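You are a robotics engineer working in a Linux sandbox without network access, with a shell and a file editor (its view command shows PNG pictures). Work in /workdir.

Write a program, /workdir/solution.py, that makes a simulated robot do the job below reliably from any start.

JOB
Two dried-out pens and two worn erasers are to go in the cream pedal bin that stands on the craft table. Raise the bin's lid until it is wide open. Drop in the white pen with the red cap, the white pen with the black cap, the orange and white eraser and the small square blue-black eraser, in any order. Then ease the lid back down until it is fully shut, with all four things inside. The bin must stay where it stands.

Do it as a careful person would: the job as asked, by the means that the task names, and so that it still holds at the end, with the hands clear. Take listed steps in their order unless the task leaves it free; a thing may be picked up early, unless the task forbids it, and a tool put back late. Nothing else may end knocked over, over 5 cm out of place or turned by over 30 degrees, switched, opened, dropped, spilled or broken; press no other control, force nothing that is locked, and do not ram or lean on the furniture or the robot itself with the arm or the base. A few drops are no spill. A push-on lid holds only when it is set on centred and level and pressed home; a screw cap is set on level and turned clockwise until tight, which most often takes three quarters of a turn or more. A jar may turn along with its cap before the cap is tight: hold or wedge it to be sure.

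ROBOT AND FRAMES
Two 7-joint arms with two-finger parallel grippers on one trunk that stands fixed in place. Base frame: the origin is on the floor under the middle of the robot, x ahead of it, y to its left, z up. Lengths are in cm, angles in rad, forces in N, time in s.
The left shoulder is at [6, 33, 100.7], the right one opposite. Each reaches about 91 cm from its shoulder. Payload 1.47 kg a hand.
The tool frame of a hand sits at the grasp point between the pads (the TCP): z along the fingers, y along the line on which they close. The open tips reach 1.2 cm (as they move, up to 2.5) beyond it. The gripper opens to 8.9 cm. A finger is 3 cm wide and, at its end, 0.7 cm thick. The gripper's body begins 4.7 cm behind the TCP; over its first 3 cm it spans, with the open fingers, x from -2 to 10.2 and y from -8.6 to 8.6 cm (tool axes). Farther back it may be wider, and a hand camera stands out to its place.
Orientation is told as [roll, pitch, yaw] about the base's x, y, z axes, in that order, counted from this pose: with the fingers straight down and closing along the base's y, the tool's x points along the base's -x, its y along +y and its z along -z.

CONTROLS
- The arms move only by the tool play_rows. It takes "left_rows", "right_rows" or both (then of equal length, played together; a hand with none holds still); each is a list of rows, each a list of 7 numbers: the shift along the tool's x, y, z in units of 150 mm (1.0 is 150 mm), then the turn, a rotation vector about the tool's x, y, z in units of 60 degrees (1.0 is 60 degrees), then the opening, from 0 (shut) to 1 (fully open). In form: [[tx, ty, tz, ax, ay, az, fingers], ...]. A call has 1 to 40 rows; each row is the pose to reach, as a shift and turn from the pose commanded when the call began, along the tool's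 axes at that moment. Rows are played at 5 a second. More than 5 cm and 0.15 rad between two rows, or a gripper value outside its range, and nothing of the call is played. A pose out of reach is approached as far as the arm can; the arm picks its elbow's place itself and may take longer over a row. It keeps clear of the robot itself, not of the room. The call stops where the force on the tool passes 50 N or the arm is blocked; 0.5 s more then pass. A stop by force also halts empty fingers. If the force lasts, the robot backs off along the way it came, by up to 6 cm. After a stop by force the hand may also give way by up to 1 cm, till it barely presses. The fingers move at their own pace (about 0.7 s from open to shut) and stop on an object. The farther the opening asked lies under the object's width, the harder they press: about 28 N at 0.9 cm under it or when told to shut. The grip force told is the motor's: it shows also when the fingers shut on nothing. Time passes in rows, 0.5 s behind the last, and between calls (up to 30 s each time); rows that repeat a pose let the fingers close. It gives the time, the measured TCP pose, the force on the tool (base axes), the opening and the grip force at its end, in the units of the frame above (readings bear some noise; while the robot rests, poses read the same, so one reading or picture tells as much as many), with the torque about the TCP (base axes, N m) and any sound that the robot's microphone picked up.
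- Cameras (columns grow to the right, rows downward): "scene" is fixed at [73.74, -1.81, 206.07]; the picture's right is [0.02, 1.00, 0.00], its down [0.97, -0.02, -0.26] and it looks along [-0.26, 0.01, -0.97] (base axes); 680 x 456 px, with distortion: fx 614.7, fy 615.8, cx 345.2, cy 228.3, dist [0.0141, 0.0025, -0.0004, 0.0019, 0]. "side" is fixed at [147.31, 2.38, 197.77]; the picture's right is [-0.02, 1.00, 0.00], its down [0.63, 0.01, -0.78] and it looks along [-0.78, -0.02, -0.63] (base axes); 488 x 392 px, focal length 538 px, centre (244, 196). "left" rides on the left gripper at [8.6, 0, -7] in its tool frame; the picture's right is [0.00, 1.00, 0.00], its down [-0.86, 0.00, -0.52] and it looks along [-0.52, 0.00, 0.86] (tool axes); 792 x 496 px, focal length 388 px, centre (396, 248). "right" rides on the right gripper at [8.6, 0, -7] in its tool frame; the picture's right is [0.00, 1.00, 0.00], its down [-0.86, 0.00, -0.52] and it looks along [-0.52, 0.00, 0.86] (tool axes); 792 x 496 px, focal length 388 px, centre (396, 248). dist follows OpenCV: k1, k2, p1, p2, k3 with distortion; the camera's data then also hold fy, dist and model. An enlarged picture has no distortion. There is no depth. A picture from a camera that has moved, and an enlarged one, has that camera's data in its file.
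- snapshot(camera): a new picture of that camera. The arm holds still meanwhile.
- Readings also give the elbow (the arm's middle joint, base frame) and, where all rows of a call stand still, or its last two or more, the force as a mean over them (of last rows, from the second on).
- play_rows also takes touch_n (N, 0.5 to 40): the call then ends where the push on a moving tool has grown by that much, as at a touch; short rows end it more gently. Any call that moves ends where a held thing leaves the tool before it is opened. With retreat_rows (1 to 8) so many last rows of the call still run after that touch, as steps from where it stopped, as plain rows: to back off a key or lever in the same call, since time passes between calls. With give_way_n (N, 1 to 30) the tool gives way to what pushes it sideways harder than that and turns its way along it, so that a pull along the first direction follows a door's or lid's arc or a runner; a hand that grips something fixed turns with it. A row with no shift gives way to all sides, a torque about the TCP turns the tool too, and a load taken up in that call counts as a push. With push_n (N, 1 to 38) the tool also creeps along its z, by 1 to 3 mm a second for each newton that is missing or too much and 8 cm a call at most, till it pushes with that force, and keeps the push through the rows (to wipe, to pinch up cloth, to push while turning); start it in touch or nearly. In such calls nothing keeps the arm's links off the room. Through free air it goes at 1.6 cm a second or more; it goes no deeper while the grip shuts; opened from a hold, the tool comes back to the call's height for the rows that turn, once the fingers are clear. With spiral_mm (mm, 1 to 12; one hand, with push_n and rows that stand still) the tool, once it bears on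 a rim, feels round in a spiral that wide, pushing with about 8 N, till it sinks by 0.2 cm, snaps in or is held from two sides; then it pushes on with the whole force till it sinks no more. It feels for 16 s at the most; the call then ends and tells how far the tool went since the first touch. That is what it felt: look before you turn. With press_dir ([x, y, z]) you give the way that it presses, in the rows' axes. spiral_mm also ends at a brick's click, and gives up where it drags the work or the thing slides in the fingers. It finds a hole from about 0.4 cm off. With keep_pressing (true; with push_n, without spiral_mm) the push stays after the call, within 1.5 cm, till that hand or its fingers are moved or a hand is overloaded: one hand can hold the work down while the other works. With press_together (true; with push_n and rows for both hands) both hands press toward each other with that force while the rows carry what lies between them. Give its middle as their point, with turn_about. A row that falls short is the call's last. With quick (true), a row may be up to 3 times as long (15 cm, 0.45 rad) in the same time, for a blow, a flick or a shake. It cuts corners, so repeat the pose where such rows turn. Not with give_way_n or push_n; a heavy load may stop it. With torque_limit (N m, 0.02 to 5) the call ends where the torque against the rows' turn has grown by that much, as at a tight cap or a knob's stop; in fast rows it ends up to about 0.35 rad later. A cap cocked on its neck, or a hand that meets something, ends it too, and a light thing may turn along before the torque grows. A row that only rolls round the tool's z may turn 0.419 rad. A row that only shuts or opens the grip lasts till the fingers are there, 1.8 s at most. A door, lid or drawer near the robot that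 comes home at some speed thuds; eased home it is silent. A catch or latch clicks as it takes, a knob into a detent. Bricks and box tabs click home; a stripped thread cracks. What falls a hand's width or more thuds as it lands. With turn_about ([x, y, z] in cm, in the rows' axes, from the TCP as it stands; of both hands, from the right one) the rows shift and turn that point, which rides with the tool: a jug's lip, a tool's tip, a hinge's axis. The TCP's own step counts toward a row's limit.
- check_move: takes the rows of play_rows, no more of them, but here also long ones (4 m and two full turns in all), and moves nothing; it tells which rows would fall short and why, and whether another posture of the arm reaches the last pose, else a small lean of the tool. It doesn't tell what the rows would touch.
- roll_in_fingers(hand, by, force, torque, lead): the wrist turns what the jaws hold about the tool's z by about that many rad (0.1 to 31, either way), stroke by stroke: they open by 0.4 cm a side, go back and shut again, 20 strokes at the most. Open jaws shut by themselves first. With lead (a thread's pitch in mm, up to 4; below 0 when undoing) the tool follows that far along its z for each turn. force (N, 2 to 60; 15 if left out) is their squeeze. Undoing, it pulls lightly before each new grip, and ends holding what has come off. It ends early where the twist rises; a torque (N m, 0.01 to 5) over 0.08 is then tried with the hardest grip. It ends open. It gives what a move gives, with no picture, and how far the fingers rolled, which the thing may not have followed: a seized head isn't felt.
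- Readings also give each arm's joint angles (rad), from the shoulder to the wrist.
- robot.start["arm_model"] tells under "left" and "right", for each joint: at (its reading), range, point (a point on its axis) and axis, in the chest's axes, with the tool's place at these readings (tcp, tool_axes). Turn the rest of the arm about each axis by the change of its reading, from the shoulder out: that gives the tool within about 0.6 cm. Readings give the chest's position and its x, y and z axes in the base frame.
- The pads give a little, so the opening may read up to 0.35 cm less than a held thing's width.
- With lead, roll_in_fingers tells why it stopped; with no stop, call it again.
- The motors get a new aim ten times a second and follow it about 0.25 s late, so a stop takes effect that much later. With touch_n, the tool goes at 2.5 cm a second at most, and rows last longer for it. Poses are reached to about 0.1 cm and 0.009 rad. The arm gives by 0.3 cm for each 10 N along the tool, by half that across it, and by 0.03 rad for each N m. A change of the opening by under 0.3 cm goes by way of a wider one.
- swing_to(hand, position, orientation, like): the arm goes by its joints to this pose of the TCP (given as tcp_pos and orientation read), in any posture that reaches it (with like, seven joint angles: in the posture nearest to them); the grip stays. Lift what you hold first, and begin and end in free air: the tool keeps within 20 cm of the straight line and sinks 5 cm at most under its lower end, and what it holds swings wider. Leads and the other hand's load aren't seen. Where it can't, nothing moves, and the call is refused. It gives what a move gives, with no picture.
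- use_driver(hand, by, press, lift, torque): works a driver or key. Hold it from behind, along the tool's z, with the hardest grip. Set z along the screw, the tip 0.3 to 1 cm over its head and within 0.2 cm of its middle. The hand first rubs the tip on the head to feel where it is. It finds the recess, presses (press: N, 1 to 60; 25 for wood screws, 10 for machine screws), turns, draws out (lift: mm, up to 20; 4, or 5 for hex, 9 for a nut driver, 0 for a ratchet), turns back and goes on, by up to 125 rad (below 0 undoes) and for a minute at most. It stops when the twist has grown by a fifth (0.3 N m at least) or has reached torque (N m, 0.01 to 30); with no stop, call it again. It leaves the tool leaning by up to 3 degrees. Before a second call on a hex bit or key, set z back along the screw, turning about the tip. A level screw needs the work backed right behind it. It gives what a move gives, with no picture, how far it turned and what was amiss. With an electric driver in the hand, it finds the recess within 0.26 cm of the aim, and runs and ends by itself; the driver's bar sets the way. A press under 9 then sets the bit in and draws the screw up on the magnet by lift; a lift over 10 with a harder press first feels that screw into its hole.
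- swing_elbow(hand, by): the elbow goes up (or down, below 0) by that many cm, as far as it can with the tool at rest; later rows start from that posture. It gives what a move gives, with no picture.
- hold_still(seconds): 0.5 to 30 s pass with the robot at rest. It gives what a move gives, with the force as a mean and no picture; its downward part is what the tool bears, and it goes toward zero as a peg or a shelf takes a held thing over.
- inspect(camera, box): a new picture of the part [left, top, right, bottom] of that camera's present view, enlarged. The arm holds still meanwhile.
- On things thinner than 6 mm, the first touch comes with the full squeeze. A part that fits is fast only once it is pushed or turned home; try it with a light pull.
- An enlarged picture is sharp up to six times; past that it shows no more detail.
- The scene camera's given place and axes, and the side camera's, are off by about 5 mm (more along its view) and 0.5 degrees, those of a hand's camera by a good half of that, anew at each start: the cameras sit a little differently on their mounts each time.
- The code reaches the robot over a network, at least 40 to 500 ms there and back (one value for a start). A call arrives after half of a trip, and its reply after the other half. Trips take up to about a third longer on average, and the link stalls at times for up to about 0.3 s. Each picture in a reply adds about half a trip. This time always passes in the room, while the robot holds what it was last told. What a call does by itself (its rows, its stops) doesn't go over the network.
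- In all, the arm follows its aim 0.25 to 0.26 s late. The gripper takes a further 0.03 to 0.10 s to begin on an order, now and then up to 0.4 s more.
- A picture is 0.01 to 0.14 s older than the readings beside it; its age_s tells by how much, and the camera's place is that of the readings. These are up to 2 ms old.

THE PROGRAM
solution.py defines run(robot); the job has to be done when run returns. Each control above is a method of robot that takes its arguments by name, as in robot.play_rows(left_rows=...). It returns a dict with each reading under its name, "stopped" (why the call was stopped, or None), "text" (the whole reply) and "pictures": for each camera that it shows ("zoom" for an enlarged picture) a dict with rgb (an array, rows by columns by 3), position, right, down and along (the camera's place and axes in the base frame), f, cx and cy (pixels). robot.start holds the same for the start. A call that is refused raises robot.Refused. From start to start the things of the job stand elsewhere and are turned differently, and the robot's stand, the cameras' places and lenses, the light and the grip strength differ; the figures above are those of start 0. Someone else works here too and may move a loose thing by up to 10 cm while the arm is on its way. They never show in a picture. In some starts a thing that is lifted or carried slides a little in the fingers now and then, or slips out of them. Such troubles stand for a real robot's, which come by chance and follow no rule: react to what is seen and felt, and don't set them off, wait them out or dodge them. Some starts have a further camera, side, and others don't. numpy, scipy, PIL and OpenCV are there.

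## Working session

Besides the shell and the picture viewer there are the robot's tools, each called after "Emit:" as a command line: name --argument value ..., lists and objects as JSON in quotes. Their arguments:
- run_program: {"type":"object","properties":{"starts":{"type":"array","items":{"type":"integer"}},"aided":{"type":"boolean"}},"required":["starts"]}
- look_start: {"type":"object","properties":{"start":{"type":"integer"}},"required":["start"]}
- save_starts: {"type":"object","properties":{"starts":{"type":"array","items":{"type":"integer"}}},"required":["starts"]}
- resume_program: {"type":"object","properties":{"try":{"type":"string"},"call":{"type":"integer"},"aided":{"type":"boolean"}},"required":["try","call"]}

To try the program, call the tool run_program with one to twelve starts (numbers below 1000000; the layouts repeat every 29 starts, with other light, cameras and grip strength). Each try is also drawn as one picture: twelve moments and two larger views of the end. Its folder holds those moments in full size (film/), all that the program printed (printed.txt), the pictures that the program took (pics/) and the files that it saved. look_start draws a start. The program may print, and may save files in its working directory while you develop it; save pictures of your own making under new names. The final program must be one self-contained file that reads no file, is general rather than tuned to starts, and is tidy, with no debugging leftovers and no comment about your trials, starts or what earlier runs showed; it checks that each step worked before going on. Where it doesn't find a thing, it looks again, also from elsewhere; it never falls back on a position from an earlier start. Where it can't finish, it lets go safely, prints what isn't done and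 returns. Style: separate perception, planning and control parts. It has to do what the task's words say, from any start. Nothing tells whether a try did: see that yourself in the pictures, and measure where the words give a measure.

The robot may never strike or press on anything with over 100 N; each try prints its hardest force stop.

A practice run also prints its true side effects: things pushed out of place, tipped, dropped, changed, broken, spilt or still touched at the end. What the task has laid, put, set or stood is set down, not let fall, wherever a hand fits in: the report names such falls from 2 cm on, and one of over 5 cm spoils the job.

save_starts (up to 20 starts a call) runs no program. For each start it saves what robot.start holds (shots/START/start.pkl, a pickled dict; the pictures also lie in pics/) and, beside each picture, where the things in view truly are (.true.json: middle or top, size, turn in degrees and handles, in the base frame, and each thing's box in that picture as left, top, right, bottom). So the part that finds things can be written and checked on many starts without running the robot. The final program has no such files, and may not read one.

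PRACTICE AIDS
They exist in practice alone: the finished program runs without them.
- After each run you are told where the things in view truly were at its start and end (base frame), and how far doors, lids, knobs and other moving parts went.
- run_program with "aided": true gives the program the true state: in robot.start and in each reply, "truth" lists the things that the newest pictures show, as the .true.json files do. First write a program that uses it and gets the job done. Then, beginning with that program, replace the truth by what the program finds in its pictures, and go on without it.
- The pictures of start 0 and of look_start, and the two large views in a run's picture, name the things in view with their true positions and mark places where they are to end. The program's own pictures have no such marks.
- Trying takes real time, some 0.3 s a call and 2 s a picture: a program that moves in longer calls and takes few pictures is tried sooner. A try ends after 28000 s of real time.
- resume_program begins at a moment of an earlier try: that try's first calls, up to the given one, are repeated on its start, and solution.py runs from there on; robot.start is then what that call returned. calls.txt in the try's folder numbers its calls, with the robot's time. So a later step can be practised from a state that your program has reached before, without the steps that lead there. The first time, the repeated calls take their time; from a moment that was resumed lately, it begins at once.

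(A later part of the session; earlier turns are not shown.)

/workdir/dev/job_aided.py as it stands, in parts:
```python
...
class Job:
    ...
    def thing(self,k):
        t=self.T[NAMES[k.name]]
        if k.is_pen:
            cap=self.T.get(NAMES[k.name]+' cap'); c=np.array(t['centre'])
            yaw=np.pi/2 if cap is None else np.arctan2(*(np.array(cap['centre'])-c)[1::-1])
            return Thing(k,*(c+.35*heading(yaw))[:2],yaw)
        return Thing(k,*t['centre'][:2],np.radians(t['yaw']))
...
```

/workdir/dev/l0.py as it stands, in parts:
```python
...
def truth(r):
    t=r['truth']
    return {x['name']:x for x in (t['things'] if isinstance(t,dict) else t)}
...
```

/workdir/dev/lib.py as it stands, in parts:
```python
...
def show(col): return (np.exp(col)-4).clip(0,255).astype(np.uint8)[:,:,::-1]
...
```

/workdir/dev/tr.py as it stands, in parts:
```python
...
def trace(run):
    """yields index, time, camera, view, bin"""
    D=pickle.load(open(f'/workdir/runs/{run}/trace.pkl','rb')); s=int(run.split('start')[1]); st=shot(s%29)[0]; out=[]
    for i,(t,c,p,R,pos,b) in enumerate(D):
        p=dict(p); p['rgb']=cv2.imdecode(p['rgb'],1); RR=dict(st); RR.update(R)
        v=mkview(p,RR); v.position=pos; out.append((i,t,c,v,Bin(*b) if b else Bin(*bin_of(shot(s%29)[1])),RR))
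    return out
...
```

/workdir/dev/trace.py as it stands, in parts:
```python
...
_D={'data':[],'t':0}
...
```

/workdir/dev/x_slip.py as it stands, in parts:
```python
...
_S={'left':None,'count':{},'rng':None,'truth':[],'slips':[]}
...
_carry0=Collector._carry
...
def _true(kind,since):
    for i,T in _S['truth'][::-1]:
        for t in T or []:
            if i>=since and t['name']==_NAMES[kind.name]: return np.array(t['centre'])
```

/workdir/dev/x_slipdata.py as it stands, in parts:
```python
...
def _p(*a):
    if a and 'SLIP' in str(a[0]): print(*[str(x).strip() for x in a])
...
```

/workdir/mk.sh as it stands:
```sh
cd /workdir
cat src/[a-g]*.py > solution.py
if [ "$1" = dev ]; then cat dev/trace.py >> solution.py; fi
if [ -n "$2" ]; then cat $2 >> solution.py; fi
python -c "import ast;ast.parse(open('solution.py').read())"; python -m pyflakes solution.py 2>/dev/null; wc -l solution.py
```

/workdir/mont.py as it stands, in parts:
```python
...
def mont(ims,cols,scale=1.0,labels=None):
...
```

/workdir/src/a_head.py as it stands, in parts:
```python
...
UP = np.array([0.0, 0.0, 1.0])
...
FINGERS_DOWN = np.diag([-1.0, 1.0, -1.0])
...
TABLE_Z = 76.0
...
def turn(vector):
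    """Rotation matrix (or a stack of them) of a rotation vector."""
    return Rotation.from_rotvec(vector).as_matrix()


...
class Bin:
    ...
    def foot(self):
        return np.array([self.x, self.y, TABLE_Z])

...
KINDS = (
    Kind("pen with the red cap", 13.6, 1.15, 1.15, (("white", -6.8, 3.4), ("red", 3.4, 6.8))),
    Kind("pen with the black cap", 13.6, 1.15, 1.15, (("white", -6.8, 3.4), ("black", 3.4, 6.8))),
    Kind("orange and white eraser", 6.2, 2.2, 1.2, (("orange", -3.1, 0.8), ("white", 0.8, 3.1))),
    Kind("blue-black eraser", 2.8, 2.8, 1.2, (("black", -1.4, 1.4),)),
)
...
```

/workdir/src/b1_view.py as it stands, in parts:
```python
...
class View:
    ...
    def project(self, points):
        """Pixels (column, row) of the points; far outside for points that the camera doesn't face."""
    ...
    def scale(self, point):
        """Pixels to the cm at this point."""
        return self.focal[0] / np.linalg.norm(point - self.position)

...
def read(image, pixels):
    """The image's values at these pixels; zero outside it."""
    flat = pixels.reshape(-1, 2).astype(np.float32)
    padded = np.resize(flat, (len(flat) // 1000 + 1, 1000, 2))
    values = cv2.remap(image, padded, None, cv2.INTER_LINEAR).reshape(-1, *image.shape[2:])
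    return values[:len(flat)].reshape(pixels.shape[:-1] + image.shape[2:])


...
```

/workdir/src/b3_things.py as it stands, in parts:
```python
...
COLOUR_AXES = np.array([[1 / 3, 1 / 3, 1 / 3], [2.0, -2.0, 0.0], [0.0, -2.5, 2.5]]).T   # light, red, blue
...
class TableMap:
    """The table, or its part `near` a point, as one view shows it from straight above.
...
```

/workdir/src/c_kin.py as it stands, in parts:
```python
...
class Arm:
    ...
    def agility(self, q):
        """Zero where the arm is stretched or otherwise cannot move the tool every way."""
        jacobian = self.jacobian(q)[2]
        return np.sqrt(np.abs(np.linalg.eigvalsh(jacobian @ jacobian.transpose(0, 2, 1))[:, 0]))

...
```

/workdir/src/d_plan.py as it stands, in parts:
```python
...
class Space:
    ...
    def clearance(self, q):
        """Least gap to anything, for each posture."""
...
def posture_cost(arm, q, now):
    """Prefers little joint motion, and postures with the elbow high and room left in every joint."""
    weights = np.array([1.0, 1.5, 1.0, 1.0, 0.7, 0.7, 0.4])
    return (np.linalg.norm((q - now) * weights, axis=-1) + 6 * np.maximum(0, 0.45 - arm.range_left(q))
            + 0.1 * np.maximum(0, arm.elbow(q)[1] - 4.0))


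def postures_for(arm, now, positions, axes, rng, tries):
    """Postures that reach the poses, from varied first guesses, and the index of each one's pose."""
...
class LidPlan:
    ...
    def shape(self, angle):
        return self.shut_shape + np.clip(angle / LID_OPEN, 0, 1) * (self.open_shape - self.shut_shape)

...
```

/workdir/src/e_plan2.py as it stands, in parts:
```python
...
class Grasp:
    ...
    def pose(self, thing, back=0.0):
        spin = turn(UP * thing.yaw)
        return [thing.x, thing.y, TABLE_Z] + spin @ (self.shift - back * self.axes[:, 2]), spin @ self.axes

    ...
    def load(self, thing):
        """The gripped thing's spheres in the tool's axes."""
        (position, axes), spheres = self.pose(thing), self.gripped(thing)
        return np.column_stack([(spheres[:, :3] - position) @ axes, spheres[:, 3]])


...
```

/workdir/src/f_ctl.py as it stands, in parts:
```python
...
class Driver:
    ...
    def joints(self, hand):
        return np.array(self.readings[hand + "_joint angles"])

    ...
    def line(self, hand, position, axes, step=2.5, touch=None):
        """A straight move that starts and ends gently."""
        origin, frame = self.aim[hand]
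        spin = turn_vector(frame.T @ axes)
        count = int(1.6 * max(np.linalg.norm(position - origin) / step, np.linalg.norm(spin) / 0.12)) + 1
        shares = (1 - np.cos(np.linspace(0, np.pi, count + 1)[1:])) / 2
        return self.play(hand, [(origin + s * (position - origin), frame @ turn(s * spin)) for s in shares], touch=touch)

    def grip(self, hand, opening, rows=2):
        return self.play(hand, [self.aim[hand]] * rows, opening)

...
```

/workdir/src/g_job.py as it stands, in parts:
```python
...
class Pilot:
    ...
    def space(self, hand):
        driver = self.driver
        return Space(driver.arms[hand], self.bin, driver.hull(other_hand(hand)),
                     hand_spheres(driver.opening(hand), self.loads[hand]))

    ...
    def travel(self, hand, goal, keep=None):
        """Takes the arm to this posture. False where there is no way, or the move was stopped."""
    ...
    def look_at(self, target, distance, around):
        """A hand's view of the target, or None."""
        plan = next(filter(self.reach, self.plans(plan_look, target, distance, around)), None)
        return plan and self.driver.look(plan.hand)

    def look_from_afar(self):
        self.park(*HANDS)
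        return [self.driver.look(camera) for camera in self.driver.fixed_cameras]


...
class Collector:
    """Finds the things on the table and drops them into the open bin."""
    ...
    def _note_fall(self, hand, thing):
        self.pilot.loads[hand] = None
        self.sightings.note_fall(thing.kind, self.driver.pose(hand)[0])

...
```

View /workdir/view/tr.png

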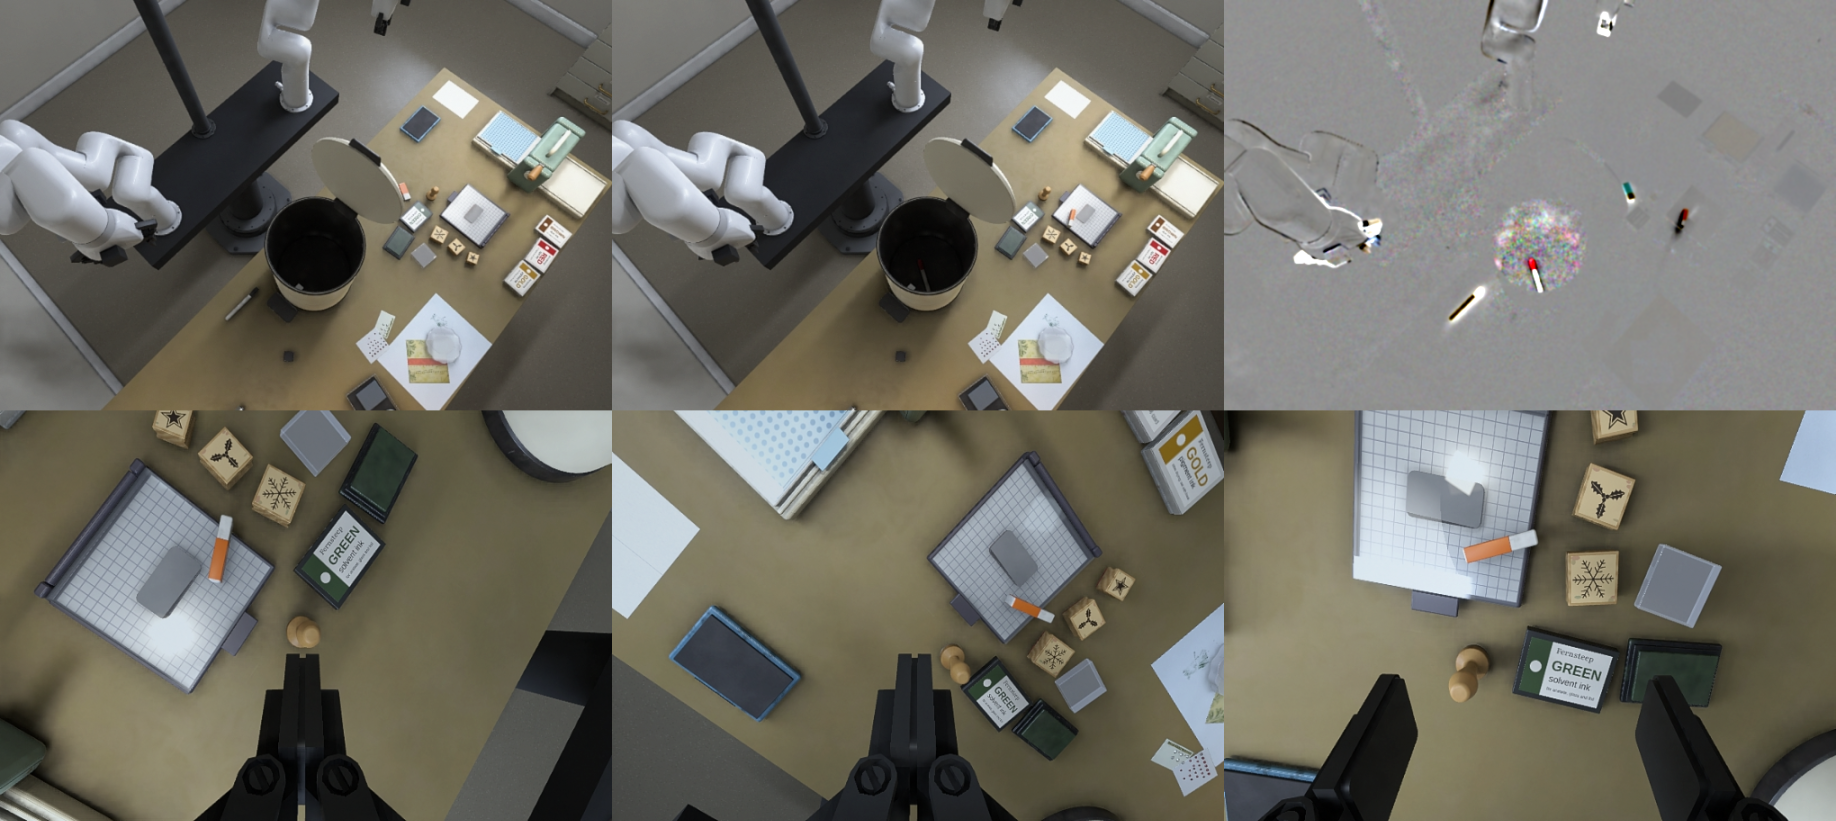

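Emit:
run_program --starts '[0,1,2,3,4,5,6,7,8,9]' --aided true

```text
start 0: the program ran to its end; ended at 553 s after 252 calls; force stops 0; side effects: none; picture: runs/035_start0/film.png
truly, at the start (base frame, cm): pedal bin lid middle [58.8, -0.7, 112.3], turned to -0.0 degrees (shut 0.0, open 94.0); eraser middle [51.3, 19.9, 76.6], turned -24.0 degrees; pedal bin middle [58.7, -0.7, 93.2], turned 103.0 degrees; navy eraser block middle [56.0, -28.4, 76.6], turned 63.0 degrees; black fine liner middle [47.1, -24.7, 76.6], turned 0.0 degrees; red fine liner middle [46.0, 26.4, 76.6], turned 0.0 degrees
truly, at the end (base frame, cm): pedal bin lid middle [44.3, -4.1, 123.4], turned to 94.0 degrees (shut 0.0, open 94.0); eraser middle [62.5, -1.5, 79.0], turned -115.0 degrees; pedal bin middle [58.7, -0.7, 93.2], turned 103.0 degrees; navy eraser block middle [58.0, 9.3, 80.2], turned -65.0 degrees; black fine liner middle [59.3, 2.4, 79.0], turned -6.0 degrees; red fine liner middle [39.9, 49.5, 76.6], turned 140.0 degrees
truly, parts that move: pedal bin lid turns from 0 (shut) to 94 (open) degrees: -0 at the start, -0 to 94 on the way, 94 at the end; pedal turns from 0 (shut) to 6 (open) degrees: -0 at the start, -0 to -0 on the way, -0 at the end; stamping platform lid turns from 0 (shut) to 115 (open) degrees: -0.2 at the start, -0.2 to -0.2 on the way, -0.2 at the end; embossing folder turns from 0 (shut) to 115 (open) degrees: -0 at the start, -0 to -0 on the way, -0 at the end; heat tool switch slides from 0 (shut) to 8 (open) mm: 0 at the start, 0 to 0 on the way, 0 at the end; stamp cleaner pump slides from 0 (shut) to 6 (open) mm: -0 at the start, -0 to -0 on the way, -0 at the end
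SLIP the red cap from [46. 27.] at [46. 27. 97.] to [46.  25.8 76.6]  (47.3 25.4 85 s0.99) 
SLIP the red cap from [46. 26.] at [ 56.   7. 118.] to [39.9 49.5 76.6]  None 
SLIP he black cap from [ 46. -25.] at [ 52. -23. 119.] to [ 55.6 -24.1  76.6]  (56.8 -24.7 158 s0.97) 
SLIP white eraser from [52. 20.] at [ 61.  20. 116.] to [63.  18.8 76.6]  (64.4 18.2 -14 s1.00) 
SLIP white eraser from [63. 19.] at [ 60.   0. 109.] to [62.5 -1.5 79. ] BIN None 
SLIP black eraser from [ 56. -28.] at [ 60. -24. 100.] to [ 57.  -26.7  76.6]  (58.7 -27.4 61 s0.72) 
SLIP black eraser from [ 57. -27.] at [ 60.  -6. 122.] to [58.   9.3 80.2] BIN None 
Done: all four things are in the bin and its lid is shut.
cpu 53 t 552

start 1: the program ran to its end; ended at 363 s after 162 calls; force stops 0; side effects: none; picture: runs/035_start1/film.png
truly, at the start (base frame, cm): pedal bin lid middle [58.9, -10.8, 112.3], turned to -0.0 degrees (shut 0.0, open 94.0); eraser middle [45.5, 26.2, 76.6], turned 66.0 degrees; pedal bin middle [58.8, -10.8, 93.2], turned 87.0 degrees; navy eraser block middle [36.6, -27.6, 76.6], turned 168.0 degrees; black fine liner middle [42.1, -39.7, 76.6], turned 0.0 degrees; red fine liner middle [41.0, 11.4, 76.6], turned 0.0 degrees
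truly, at the end (base frame, cm): pedal bin lid middle [44.0, -10.1, 123.4], turned to 94.0 degrees (shut 0.0, open 94.0); eraser middle [60.4, -19.5, 79.6], turned -22.0 degrees; pedal bin middle [58.8, -10.8, 93.2], turned 87.0 degrees; navy eraser block middle [61.0, -11.2, 79.7], turned -165.0 degrees; black fine liner middle [59.4, -6.7, 79.0], turned -46.0 degrees; red fine liner middle [59.6, -15.9, 79.0], turned 143.0 degrees
truly, parts that move: pedal bin lid turns from 0 (shut) to 94 (open) degrees: -0 at the start, -0 to 94 on the way, 94 at the end; pedal turns from 0 (shut) to 6 (open) degrees: -0 at the start, -0 to -0 on the way, -0 at the end; stamp cleaner pump slides from 0 (shut) to 6 (open) mm: -0 at the start, -0 to -0 on the way, -0 at the end; stamping platform lid turns from 0 (shut) to 115 (open) degrees: -0.2 at the start, -0.2 to -0.2 on the way, -0.2 at the end
SLIP he black cap from [ 42. -40.] at [ 60. -15. 120.] to [59.4 -6.7 79. ] BIN None 
SLIP white eraser from [46. 26.] at [ 42.  21. 117.] to [42.3 25.2 76.6]  (42.1 25.0 -171 s0.99) 
SLIP white eraser from [42. 25.] at [ 42.  27. 112.] to [41.5 27.9 76.6]  (41.3 27.7 165 s1.00) 
SLIP black eraser from [ 37. -28.] at [ 61. -11. 108.] to [ 61.  -11.2  79.7] BIN None 
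Done: all four things are in the bin and its lid is shut.
cpu 35 t 363

start 2: the program ran to its end; ended at 380 s after 182 calls; force stops 0; side effects: none; picture: runs/035_start2/film.png
truly, at the start (base frame, cm): pedal bin lid middle [57.8, 1.2, 112.3], turned to -0.0 degrees (shut 0.0, open 94.0); eraser middle [59.1, 32.6, 76.6], turned 172.0 degrees; pedal bin middle [57.7, 1.2, 93.2], turned 88.0 degrees; navy eraser block middle [54.7, -32.6, 76.6], turned 27.0 degrees; black fine liner middle [47.1, -24.7, 76.6], turned 0.0 degrees; red fine liner middle [46.0, 26.4, 76.6], turned 0.0 degrees
truly, at the end (base frame, cm): pedal bin lid middle [42.9, 1.7, 123.4], turned to 94.0 degrees (shut 0.0, open 94.0); eraser middle [57.6, -3.3, 79.0], turned -158.0 degrees; pedal bin middle [57.7, 1.2, 93.2], turned 88.0 degrees; navy eraser block middle [55.8, 4.4, 79.0], turned -18.0 degrees; black fine liner middle [60.2, 6.6, 79.0], turned -93.0 degrees; red fine liner middle [64.5, -4.5, 79.0], turned 141.0 degrees; black fine liner cap middle [54.9, 7.0, 79.1], turned -93.0 degrees; red fine liner cap middle [67.8, -0.2, 79.0], turned 141.0 degrees; pedal middle [72.7, 0.7, 79.9], turned to -0.0 degrees (shut 0.0, open 6.0)
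truly, parts that move: pedal bin lid turns from 0 (shut) to 94 (open) degrees: -0 at the start, -0 to 94 on the way, 94 at the end; pedal turns from 0 (shut) to 6 (open) degrees: -0 at the start, -0 to -0 on the way, -0 at the end; heat tool switch slides from 0 (shut) to 8 (open) mm: 0 at the start, 0 to 0 on the way, 0 at the end; stamp cleaner pump slides from 0 (shut) to 6 (open) mm: -0 at the start, -0 to -0 on the way, -0 at the end; stamping platform lid turns from 0 (shut) to 115 (open) degrees: -0.2 at the start, -0.2 to -0.2 on the way, -0.2 at the end
SLIP the red cap from [46. 27.] at [ 59.   3. 117.] to [59.6 -0.1 79. ] BIN None 
SLIP he black cap from [ 47. -25.] at [ 58.  -2. 119.] to [60.3  6.6 79. ] BIN None 
SLIP white eraser from [59. 33.] at [ 59.   3. 115.] to [57.3 -2.4 79. ] BIN None 
SLIP black eraser from [ 55. -33.] at [ 55. -33.  97.] to [ 54.1 -32.1  76.6]  (53.2 -33.5 29 s0.82) 
SLIP black eraser from [ 54. -32.] at [ 64. -19. 113.] to [ 72.3 -13.1  76.6]  (71.6 -14.5 41 s0.86) 
Done: all four things are in the bin and its lid is shut.
cpu 35 t 380

start 3: the program ran to its end; ended at 340 s after 152 calls; force stops 0; side effects: none; picture: runs/035_start3/film.png
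truly, at the start (base frame, cm): pedal bin lid middle [53.7, 4.9, 112.3], turned to -0.0 degrees (shut 0.0, open 94.0); eraser middle [44.4, 42.0, 76.6], turned 177.0 degrees; pedal bin middle [53.8, 4.9, 93.2], turned -85.0 degrees; navy eraser block middle [45.9, -31.1, 76.6], turned 143.0 degrees; black fine liner middle [37.1, -19.7, 76.6], turned 0.0 degrees; red fine liner middle [36.0, 31.4, 76.6], turned 0.0 degrees
truly, at the end (base frame, cm): pedal bin lid middle [68.5, 6.2, 123.4], turned to 94.0 degrees (shut 0.0, open 94.0); eraser middle [51.9, 4.0, 79.7], turned -165.0 degrees; pedal bin middle [53.8, 4.9, 93.2], turned -85.0 degrees; navy eraser block middle [53.3, 4.9, 81.2], turned -177.0 degrees; black fine liner middle [50.3, 1.1, 79.0], turned 72.0 degrees; red fine liner middle [54.4, 4.7, 79.0], turned -134.0 degrees; red fine liner cap middle [50.5, 8.4, 79.1], turned -134.0 degrees; black fine liner cap middle [55.4, -0.8, 79.0], turned 72.0 degrees; pedal middle [38.9, 3.6, 79.9], turned to -0.0 degrees (shut 0.0, open 6.0)
truly, parts that move: pedal bin lid turns from 0 (shut) to 94 (open) degrees: -0 at the start, -0 to 94 on the way, 94 at the end; pedal turns from 0 (shut) to 6 (open) degrees: -0 at the start, -0 to -0 on the way, -0 at the end; heat tool switch slides from 0 (shut) to 8 (open) mm: 0 at the start, 0 to 0 on the way, 0 at the end; stamp cleaner pump slides from 0 (shut) to 6 (open) mm: -0 at the start, -0 to -0 on the way, -0 at the end; stamping platform lid turns from 0 (shut) to 115 (open) degrees: -0.2 at the start, -0.2 to -0.2 on the way, -0.2 at the end
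SLIP he black cap from [ 37. -19.] at [ 53.   5. 107.] to [50.4  1.2 79. ] BIN None 
SLIP white eraser from [46. 52.] at [ 52.   5. 114.] to [51.9  4.  79.7] BIN None 
SLIP black eraser from [ 46. -31.] at [ 46. -31.  90.] to [ 45.8 -30.8  76.6]  (45.7 -29.7 57 s0.82) 
SLIP black eraser from [ 46. -31.] at [ 46. -31.  90.] to [ 45.9 -31.   76.6]  (45.7 -29.9 67 s0.80) 
Done: all four things are in the bin and its lid is shut.
cpu 36 t 340

start 4: the program ran to its end; ended at 378 s after 143 calls; force stops 0; side effects: navy eraser is still touched; eraser was dropped, not set down; picture: runs/035_start4/film.png
truly, at the start (base frame, cm): pedal bin lid middle [51.1, -0.5, 112.3], turned to -0.0 degrees (shut 0.0, open 94.0); eraser middle [41.4, 34.3, 76.6], turned 127.0 degrees; pedal bin middle [51.1, -0.4, 93.2], turned 0.0 degrees; navy eraser block middle [42.6, -19.9, 76.6], turned -39.0 degrees; black fine liner middle [32.1, -24.7, 76.6], turned 0.0 degrees; red fine liner middle [31.0, 26.4, 76.6], turned 0.0 degrees
truly, at the end (base frame, cm): pedal bin lid middle [51.1, 14.4, 123.4], turned to 94.0 degrees (shut 0.0, open 94.0); eraser middle [57.9, 1.6, 79.0], turned -179.0 degrees; pedal bin middle [51.1, -0.4, 93.2], turned 0.0 degrees; navy eraser block middle [9.9, -14.0, 74.6], turned -79.0 degrees; black fine liner middle [52.0, -4.2, 79.0], turned -77.0 degrees; red fine liner middle [19.1, 9.6, 5.2], turned 2.0 degrees; pedal middle [51.1, -15.4, 79.9], turned to -0.0 degrees (shut 0.0, open 6.0)
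truly, parts that move: pedal bin lid turns from 0 (shut) to 94 (open) degrees: -0 at the start, -0 to 94 on the way, 94 at the end; pedal turns from 0 (shut) to 6 (open) degrees: -0 at the start, -0 to -0 on the way, -0 at the end; stamping platform lid turns from 0 (shut) to 115 (open) degrees: -0.2 at the start, -0.2 to -0.2 on the way, -0.2 at the end; heat tool switch slides from 0 (shut) to 8 (open) mm: 0 at the start, 0 to 0 on the way, 0 at the end; stamp cleaner pump slides from 0 (shut) to 6 (open) mm: -0 at the start, -0 to -0 on the way, -0 at the end
SLIP the red cap from [31. 27.] at [ 33.  20. 129.] to [19.1  9.6  5.2]  None 
SLIP white eraser from [41. 34.] at [41. 35. 96.] to [43.5 36.1 77.1]  (43.5 35.9 131 s0.88) 
SLIP white eraser from [44. 36.] at [ 47.   1. 140.] to [57.9  1.6 79. ] BIN None 
SLIP black eraser from [ 43. -20.] at [ 46. -14. 122.] to [  9.9 -14.   74.6]  None 
Done: all four things are in the bin and its lid is shut.
cpu 41 t 377

start 5: the program ran to its end; ended at 539 s after 204 calls; force stops 0; side effects: none; picture: runs/035_start5/film.png
truly, at the start (base frame, cm): pedal bin lid middle [53.2, -11.2, 112.3], turned to -0.0 degrees (shut 0.0, open 94.0); eraser middle [44.9, 31.3, 76.6], turned -4.0 degrees; pedal bin middle [53.3, -11.2, 93.2], turned -83.0 degrees; navy eraser block middle [56.4, -34.4, 76.6], turned 66.0 degrees; black fine liner middle [37.1, -24.7, 76.6], turned 0.0 degrees; red fine liner middle [36.0, 26.4, 76.6], turned 0.0 degrees
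truly, at the end (base frame, cm): pedal bin lid middle [68.0, -9.5, 123.4], turned to 94.0 degrees (shut 0.0, open 94.0); eraser middle [52.8, -10.6, 79.0], turned -59.0 degrees; pedal bin middle [53.3, -11.2, 93.2], turned -83.0 degrees; navy eraser block middle [53.9, -12.3, 80.1], turned 97.0 degrees; black fine liner middle [53.9, -5.8, 79.0], turned 62.0 degrees; red fine liner middle [55.1, -18.7, 79.1], turned -84.0 degrees
truly, parts that move: pedal bin lid turns from 0 (shut) to 94 (open) degrees: -0 at the start, -0 to 94 on the way, 94 at the end; pedal turns from 0 (shut) to 6 (open) degrees: -0 at the start, -0 to -0 on the way, -0 at the end; heat tool switch slides from 0 (shut) to 8 (open) mm: 0 at the start, 0 to 0 on the way, 0 at the end; stamp cleaner pump slides from 0 (shut) to 6 (open) mm: -0 at the start, -0 to -0 on the way, -0 at the end; stamping platform lid turns from 0 (shut) to 115 (open) degrees: -0.2 at the start, -0.2 to -0.2 on the way, -0.2 at the end; seal press lever turns from 24 (shut) to 0 (open) degrees: 24 at the start, 24 to 24 on the way, 24 at the end
SLIP the red cap from [36. 26.] at [ 41.  19. 104.] to [36.8 22.1 76.6]  (35.7 22.0 90 s0.98) 
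SLIP the red cap from [37. 23.] at [ 46.  12. 113.] to [44.3 15.7 76.6]  (43.2 15.6 100 s0.98) 
SLIP he black cap from [ 37. -24.] at [ 46. -26. 121.] to [ 47.8 -29.   76.7]  (46.8 -29.0 116 s0.58) 
SLIP he black cap from [ 47. -28.] at [ 48. -31.  92.] to [ 46.1 -32.   76.6]  (45.0 -32.0 116 s0.99) 
SLIP white eraser from [45. 31.] at [ 52.   7. 120.] to [53.7 11.9 76.6]  (52.6 11.5 142 s1.00) 
SLIP white eraser from [53. 12.] at [ 60.  12. 121.] to [64.1 15.4 76.6]  (62.9 15.0 -177 s1.00) 
SLIP black eraser from [ 56. -35.] at [ 53. -11. 115.] to [ 53.9 -12.3  80.1] BIN None 
Done: all four things are in the bin and its lid is shut.
cpu 55 t 538

start 6: the program ran to its end; ended at 436 s after 187 calls; force stops 0; side effects: eraser on the floor; red pen on the floor; red pen/cap on the floor; black pen was dropped, not set down; eraser was dropped, not set down; picture: runs/035_start6/film.png
truly, at the start (base frame, cm): pedal bin lid middle [50.8, -4.8, 112.3], turned to -0.0 degrees (shut 0.0, open 94.0); eraser middle [32.0, -0.7, 76.6], turned 151.0 degrees; pedal bin middle [50.8, -4.7, 93.2], turned 9.0 degrees; navy eraser block middle [42.8, -28.7, 76.6], turned -174.0 degrees; black fine liner middle [37.1, -29.7, 76.6], turned 0.0 degrees; red fine liner middle [36.0, 21.4, 76.6], turned 0.0 degrees
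truly, at the end (base frame, cm): pedal bin lid middle [48.4, 9.9, 123.4], turned to 94.0 degrees (shut 0.0, open 94.0); pedal bin middle [50.8, -4.7, 93.2], turned 9.0 degrees; navy eraser block middle [50.8, -1.8, 79.0], turned -12.0 degrees; black fine liner middle [53.0, -6.4, 79.0], turned 72.0 degrees; red fine liner middle [130.6, -77.8, 0.6], turned -149.0 degrees
truly, parts that move: pedal bin lid turns from 0 (shut) to 94 (open) degrees: -0 at the start, -0 to 94 on the way, 94 at the end; pedal turns from 0 (shut) to 6 (open) degrees: -0 at the start, -0 to -0 on the way, -0 at the end; stamping platform lid turns from 0 (shut) to 115 (open) degrees: -0.2 at the start, -0.2 to -0.2 on the way, -0.2 at the end; stamp cleaner pump slides from 0 (shut) to 6 (open) mm: -0 at the start, -0 to -0 on the way, -0 at the end; heat tool switch slides from 0 (shut) to 8 (open) mm: 0 at the start, 0 to 0 on the way, 0 at the end; seal press lever turns from 24 (shut) to 0 (open) degrees: 24 at the start, 24 to 24 on the way, 24 at the end; tag punch lever turns from 24 (shut) to 0 (open) degrees: 24 at the start, 24 to 24 on the way, 24 at the end
SLIP the red cap from [36. 21.] at [36. 23. 97.] to [35.8 22.7 76.6]  (36.2 22.6 93 s0.99) 
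SLIP the red cap from [36. 23.] at [ 44.  -9. 129.] to [130.6 -77.8   0.6]  None 
SLIP he black cap from [ 37. -29.] at [ 37. -37.  97.] to [ 36.  -37.1  76.6]  (36.3 -37.4 95 s1.00) 
SLIP he black cap from [ 36. -37.] at [ 51. -11. 120.] to [ 81.4 -36.7  76.6]  (81.9 -37.2 71 s0.84) 
SLIP white eraser from [32. -1.] at [27.  2. 97.] to [91.4  0.1  0.6]  None 
SLIP black eraser from [ 43. -29.] at [ 53. -30. 110.] to [ 49.4 -32.1  76.6]  (49.7 -32.7 4 s0.55) 
SLIP black eraser from [ 49. -32.] at [ 50.  -5. 109.] to [50.8 -1.8 79. ] BIN None 
Done: all four things are in the bin and its lid is shut.
cpu 50 t 435

start 7: the program ran to its end; ended at 565 s after 214 calls; force stops 0; side effects: none; picture: runs/035_start7/film.png
truly, at the start (base frame, cm): pedal bin lid middle [56.5, -1.4, 112.3], turned to -0.0 degrees (shut 0.0, open 94.0); eraser middle [48.1, 24.5, 76.6], turned -116.0 degrees; pedal bin middle [56.4, -1.4, 93.2], turned 87.0 degrees; navy eraser block middle [53.9, -36.1, 76.6], turned 130.0 degrees; black fine liner middle [37.1, -24.7, 76.6], turned 0.0 degrees; red fine liner middle [36.0, 26.4, 76.6], turned 0.0 degrees
truly, at the end (base frame, cm): pedal bin lid middle [41.6, -0.7, 123.4], turned to 94.0 degrees (shut 0.0, open 94.0); eraser middle [57.9, -4.4, 79.6], turned 42.0 degrees; pedal bin middle [56.4, -1.4, 93.2], turned 87.0 degrees; navy eraser block middle [57.9, 1.5, 79.6], turned 39.0 degrees; black fine liner middle [58.6, -1.1, 79.0], turned 45.0 degrees; red fine liner middle [30.9, 5.9, 76.6], turned 69.0 degrees
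truly, parts that move: pedal bin lid turns from 0 (shut) to 94 (open) degrees: -0 at the start, -0 to 94 on the way, 94 at the end; pedal turns from 0 (shut) to 6 (open) degrees: -0 at the start, -0 to -0 on the way, -0 at the end; stamping platform lid turns from 0 (shut) to 115 (open) degrees: -0.2 at the start, -0.2 to -0.2 on the way, -0.2 at the end; heat tool switch slides from 0 (shut) to 8 (open) mm: 0 at the start, 0 to 0 on the way, 0 at the end; stamp cleaner pump slides from 0 (shut) to 6 (open) mm: -0 at the start, -0 to -0 on the way, -0 at the end; seal press lever turns from 24 (shut) to 0 (open) degrees: 24 at the start, 24 to 24 on the way, 24 at the end; tag punch lever turns from 24 (shut) to 0 (open) degrees: 24 at the start, 24 to 24 on the way, 24 at the end
SLIP the red cap from [36. 27.] at [ 42.  21. 129.] to [45.6 18.5 76.6]  (45.7 18.8 99 s0.82) 
SLIP the red cap from [46. 19.] at [ 50.  21. 103.] to [30.9  5.9 76.6]  None 
SLIP he black cap from [ 37. -24.] at [ 54. -17. 116.] to [ 65.1 -21.9  76.6]  (64.5 -22.4 180 s0.99) 
SLIP he black cap from [ 65. -22.] at [ 65. -21. 114.] to [ 66.7 -20.6  76.6]  (66.3 -21.3 -125 s0.99) 
SLIP white eraser from [48. 25.] at [ 58.  21. 113.] to [56.  23.  76.6]  (55.8 22.9 -69 s1.00) 
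SLIP white eraser from [55. 23.] at [ 57.  -0. 112.] to [58.1 -3.5 79.7] BIN None 
SLIP black eraser from [ 48. -38.] at [ 58.  -3. 110.] to [57.9  1.5 79.6] BIN None 
Done: all four things are in the bin and its lid is shut.
cpu 55 t 564

start 8: the program ran to its end; ended at 394 s after 196 calls; force stops 0; side effects: none; picture: runs/035_start8/film.png
truly, at the start (base frame, cm): pedal bin lid middle [56.9, -6.1, 112.3], turned to -0.0 degrees (shut 0.0, open 94.0); eraser middle [43.8, 36.0, 76.6], turned 78.0 degrees; pedal bin middle [56.8, -6.1, 93.2], turned 103.0 degrees; navy eraser block middle [60.3, -41.4, 76.6], turned 173.0 degrees; black fine liner middle [42.1, -29.7, 76.6], turned 0.0 degrees; red fine liner middle [41.0, 21.4, 76.6], turned 0.0 degrees
truly, at the end (base frame, cm): pedal bin lid middle [42.4, -9.5, 123.4], turned to 94.0 degrees (shut 0.0, open 94.0); eraser middle [63.4, -10.8, 79.0], turned 134.0 degrees; pedal bin middle [56.8, -6.1, 93.2], turned 103.0 degrees; navy eraser block middle [58.4, -11.4, 79.0], turned 176.0 degrees; black fine liner middle [75.5, -5.8, 76.6], turned 4.0 degrees; red fine liner middle [58.6, -2.6, 79.0], turned -10.0 degrees
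truly, parts that move: pedal bin lid turns from 0 (shut) to 94 (open) degrees: -0 at the start, -0 to 94 on the way, 94 at the end; pedal turns from 0 (shut) to 6 (open) degrees: -0 at the start, -0 to -0 on the way, -0 at the end; heat tool switch slides from 0 (shut) to 8 (open) mm: 0 at the start, 0 to 0 on the way, 0 at the end; stamping platform lid turns from 0 (shut) to 115 (open) degrees: -0.2 at the start, -0.2 to -0.2 on the way, -0.2 at the end; seal press lever turns from 24 (shut) to 0 (open) degrees: 24 at the start, 24 to 24 on the way, 24 at the end; stamp cleaner pump slides from 0 (shut) to 6 (open) mm: -0 at the start, -0 to -0 on the way, -0 at the end
SLIP the red cap from [41. 22.] at [41. 22. 94.] to [40.3 20.9 76.6]  (40.9 19.7 90 s0.79) 
SLIP the red cap from [40. 21.] at [ 58.  -3. 117.] to [58.6 -2.6 79. ] BIN None 
SLIP he black cap from [ 42. -29.] at [ 42. -29.  90.] to [ 43.1 -29.7  76.6]  (43.7 -30.4 88 s0.97) 
SLIP he black cap from [ 43. -29.] at [ 54. -28. 138.] to [75.5 -5.8 76.6]  None 
SLIP white eraser from [44. 36.] at [ 55.  26. 108.] to [56.5 25.4 76.6]  (56.9 23.9 112 s0.93) 
SLIP white eraser from [57. 26.] at [ 56.  -4. 116.] to [ 63.4 -10.8  79. ] BIN None 
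SLIP black eraser from [ 60. -41.] at [ 58. -10. 119.] to [ 58.4 -11.4  79. ] BIN None 
Done: all four things are in the bin and its lid is shut.
cpu 45 t 394

start 9: the program ran to its end; ended at 472 s after 179 calls; force stops 0; side effects: none; picture: runs/035_start9/film.png
truly, at the start (base frame, cm): pedal bin lid middle [51.8, -11.7, 112.3], turned to -0.0 degrees (shut 0.0, open 94.0); eraser middle [37.4, 33.4, 76.6], turned 83.0 degrees; pedal bin middle [51.8, -11.6, 93.2], turned -1.0 degrees; navy eraser block middle [38.5, -32.4, 76.6], turned 81.0 degrees; black fine liner middle [32.1, -24.7, 76.6], turned 0.0 degrees; red fine liner middle [31.0, 26.4, 76.6], turned 0.0 degrees
truly, at the end (base frame, cm): pedal bin lid middle [52.2, 3.2, 123.4], turned to 94.0 degrees (shut 0.0, open 94.0); eraser middle [58.0, -12.4, 79.0], turned 175.0 degrees; pedal bin middle [51.8, -11.6, 93.2], turned -1.0 degrees; navy eraser block middle [54.1, -20.8, 79.0], turned -46.0 degrees; black fine liner middle [49.6, -12.2, 79.0], turned -18.0 degrees; red fine liner middle [53.1, 42.3, 77.4], turned -136.0 degrees
truly, parts that move: pedal bin lid turns from 0 (shut) to 94 (open) degrees: -0 at the start, -0 to 94 on the way, 94 at the end; pedal turns from 0 (shut) to 6 (open) degrees: -0 at the start, -0 to -0 on the way, -0 at the end; heat tool switch slides from 0 (shut) to 8 (open) mm: 0 at the start, 0 to 0 on the way, 0 at the end; stamping platform lid turns from 0 (shut) to 115 (open) degrees: -0.2 at the start, -0.2 to -0.2 on the way, -0.2 at the end; embossing machine crank turns from 0 (shut) to 360 (open) degrees: 0 at the start, 0 to 0 on the way, 0 at the end; stamp cleaner pump slides from 0 (shut) to 6 (open) mm: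 -0 at the start, -0 to -0 on the way, -0 at the end
SLIP the red cap from [31. 26.] at [ 50.   0. 148.] to [53.1 42.3 77.4]  (53.0 42.4 139 s0.61) 
SLIP he black cap from [ 32. -25.] at [ 50. -13. 116.] to [ 49.6 -12.2  79. ] BIN None 
SLIP white eraser from [37. 33.] at [ 39.  29. 103.] to [37.2 29.8 76.6]  (36.6 29.0 76 s0.92) 
SLIP white eraser from [37. 30.] at [ 39.  22. 129.] to [40.  25.4 76.6]  (39.3 24.6 -9 s0.80) 
SLIP black eraser from [ 45. -33.] at [ 54. -17. 117.] to [ 54.1 -20.8  79. ] BIN None 
Done: all four things are in the bin and its lid is shut.
cpu 42 t 470
```

```bash
cd /workdir/dev && cat > sl.py <<'EOF'
from tr import *
def slips(run):
    """yields dict(kind, views before, views after, truth)"""
    TR,S=pickle.load(open(f'/workdir/runs/{run}/truth.pkl','rb')); D=trace(run); TR=dict(TR)
    for name,a,b,place,c in S:
        k=next(k for k in KINDS if k.name==name); T={}
        for i in range(a,b):
            for t in TR.get(i) or []: T[t['name']]=t
        yield dict(run=run,kind=k,a=a,b=b,place=place,c=c,T=T,D=D,bin=D[a][4])
if __name__=='__main__':
    ims=[];L=[]
    for run,n in (('035_start0',1),('035_start7',1),('035_start8',3),('035_start9',0),('035_start5',2),('035_start6',5)):
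        s=list(slips(run))[n]
        for i in (list(range(s['a'],s['b']))*3)[:5]:
            v=s['D'][i][3]; p=v.project(s['c']).astype(int); r=int(14*v.scale(s['c']))
            im=cv2.copyMakeBorder(show(v.colour),r,r,r,r,0)[max(p[1],0):p[1]+2*r,max(p[0],0):p[0]+2*r]
            ims.append(cv2.resize(im,(300,300),interpolation=cv2.INTER_CUBIC)); L.append('%s #%d %s'%(run[4:],i,s['D'][i][2]))
    cv2.imwrite('/workdir/view/tr.png',mont(ims,5,.8,L))
EOF
python sl.py
```

```text
(no output)
```

View /workdir/view/tr.png

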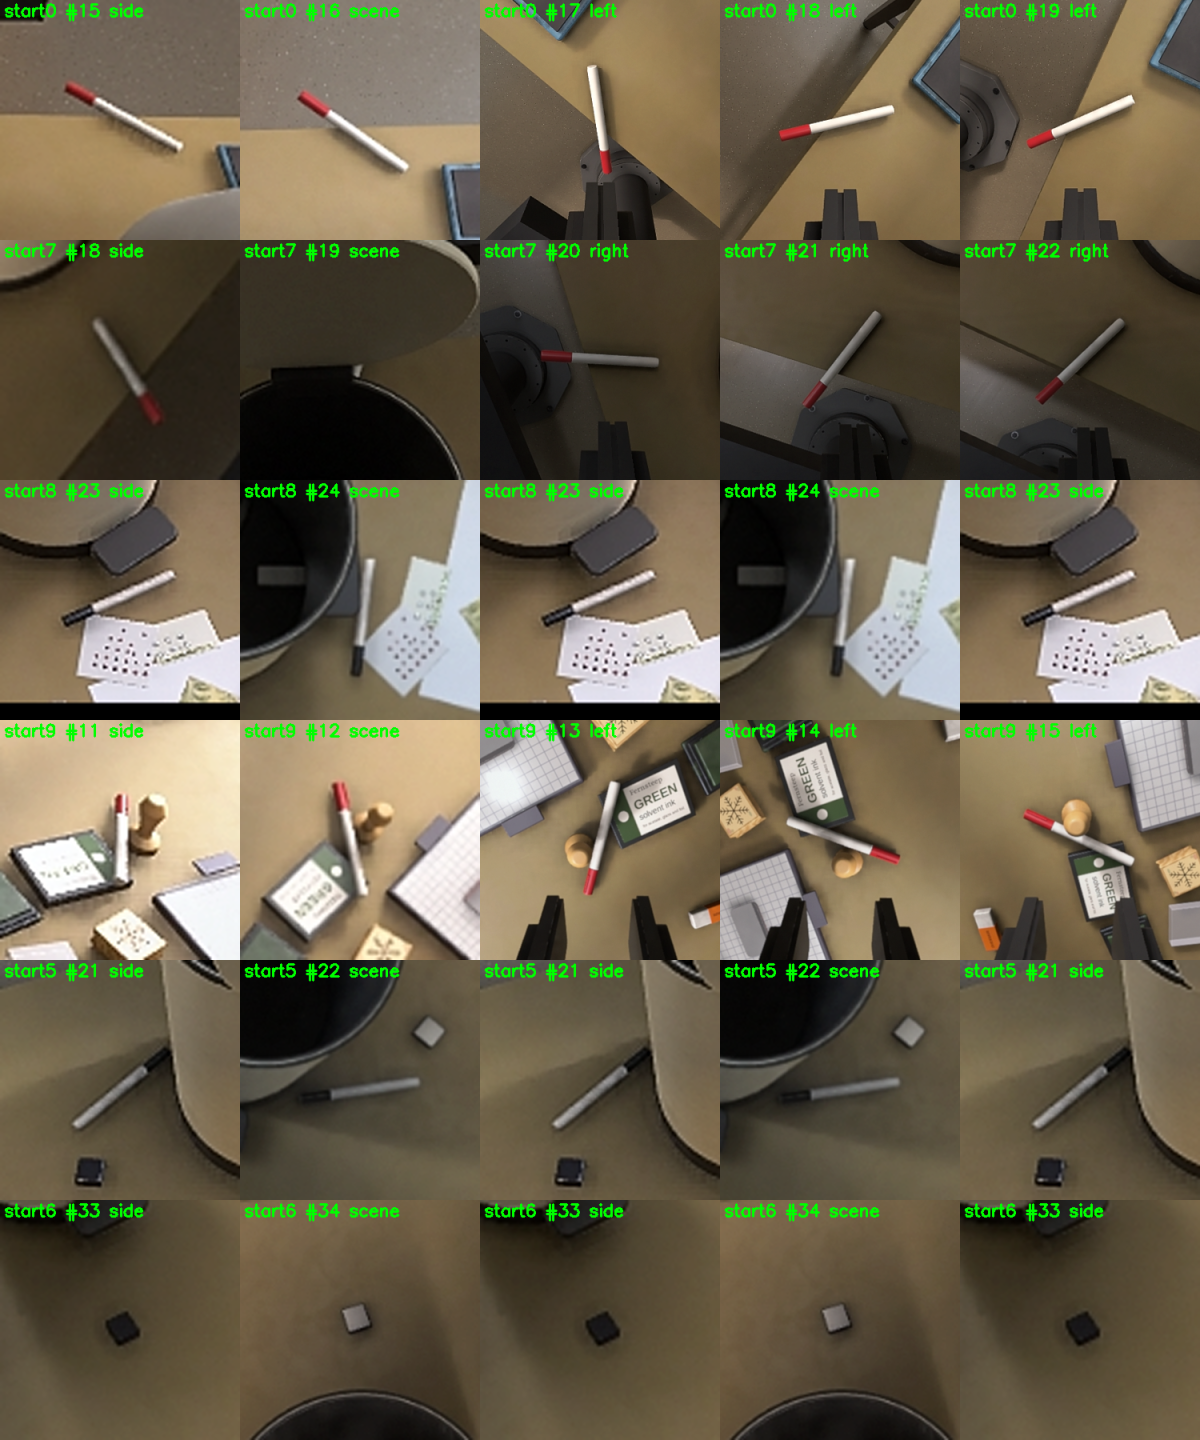

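```bash
cd /workdir && cat > dev/x_onto.py <<'EOF'


# ---- experiment: let go of the load over other things
def _carry(self,plan,thing):
    pilot,driver,hand,grasp=self.pilot,self.driver,plan.hand,plan.grasp
    if _S['rng'] is None: _S['rng']=np.random.default_rng(int(thing.x*1e4))
    rng=_S['rng']
    n=_S['count'][thing.kind.name]=_S['count'].get(thing.kind.name,0)+1
    if n>1: return _carry0(self,plan,thing)
    pilot.loads[hand]=grasp.load(thing); driver.line(hand,*grasp.pose(thing,grasp.entry_back))
    M=TableMap(driver.first_views[len(driver.fixed_cameras)-1],replace(pilot.bin,lid=0.),self.front)
    view=driver.first_views[len(driver.fixed_cameras)-1]
    col=read(view.colour,view.project(np.dstack([M.places,np.full(M.places.shape[:2],TABLE_Z)])))@COLOUR_AXES
    ok=(M.seen>0)&(M.places[...,0]>self.front+4)
    ref=np.median(col[ok],0); odd=cv2.blur(((np.linalg.norm((col-ref)[...,1:],axis=-1)>.4)&ok).astype(np.float32),(21,21))>.75
    P=M.places[odd]; d=np.linalg.norm(P-pilot.bin.foot[:2],axis=1); P=P[(d>17)&(d<50)&(P[:,0]<80)&(np.abs(P[:,1])<55)]
    for p in P[rng.permutation(len(P))[:40]]:
        ax=turn(UP*rng.uniform(-3,3,(20,1)))@FINGERS_DOWN; sp=pilot.space(hand)
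        q,_=postures_for(sp.arm,driver.joints(hand),np.tile([*p,TABLE_Z+21],(20,1)),ax,rng,3)
        if not len(q): continue
        q=q[(sp.clearance(q)>2.6)&(sp.arm.agility(q)>.06)]
        if len(q) and pilot.travel(hand,q[posture_cost(sp.arm,q,driver.joints(hand)).argmin()]):
            pos,axes=driver.aim[hand]; driver.line(hand,pos-UP*12,axes,touch=4); driver.grip(hand,grasp.opening,rows=4); driver.line(hand,pos,axes)
            self._note_fall(hand,thing); after_slip(self,thing,pos); return False
    _S['lost']=thing.kind.name; driver.grip(hand,grasp.opening,rows=4); self._note_fall(hand,thing); return False
Collector._carry=_carry
EOF
cat > dev/x_ontodata.py <<'EOF'
def after_slip(self,thing,place):
    first=len(_D['data']); pilot=self.pilot
    pilot.look_from_afar()
    c=_true(thing.kind,first); at=place if c is None else c
    out=np.arctan2(*(at-pilot.bin.foot)[1::-1]); tgt=np.array([*at[:2],TABLE_Z])
    for side,dist in ((-1.2,32.),(1.2,32.),(0,27.)): pilot.look_at(tgt,dist,out+side)
    c=_true(thing.kind,first)
    _S['slips'].append((thing.kind.name,first,len(_D['data']),place,c))
    _p('\nSLIP',thing.kind.name[-12:],'at',place.round(0),'to',c,len(_D['data'])-first)
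    _S['lost']=thing.kind.name
EOF
cat dev/x_slip.py dev/x_slipdata.py dev/x_onto.py dev/x_ontodata.py > /tmp/x.py && sh mk.sh dev /tmp/x.py
```

```text
2016 solution.py
```

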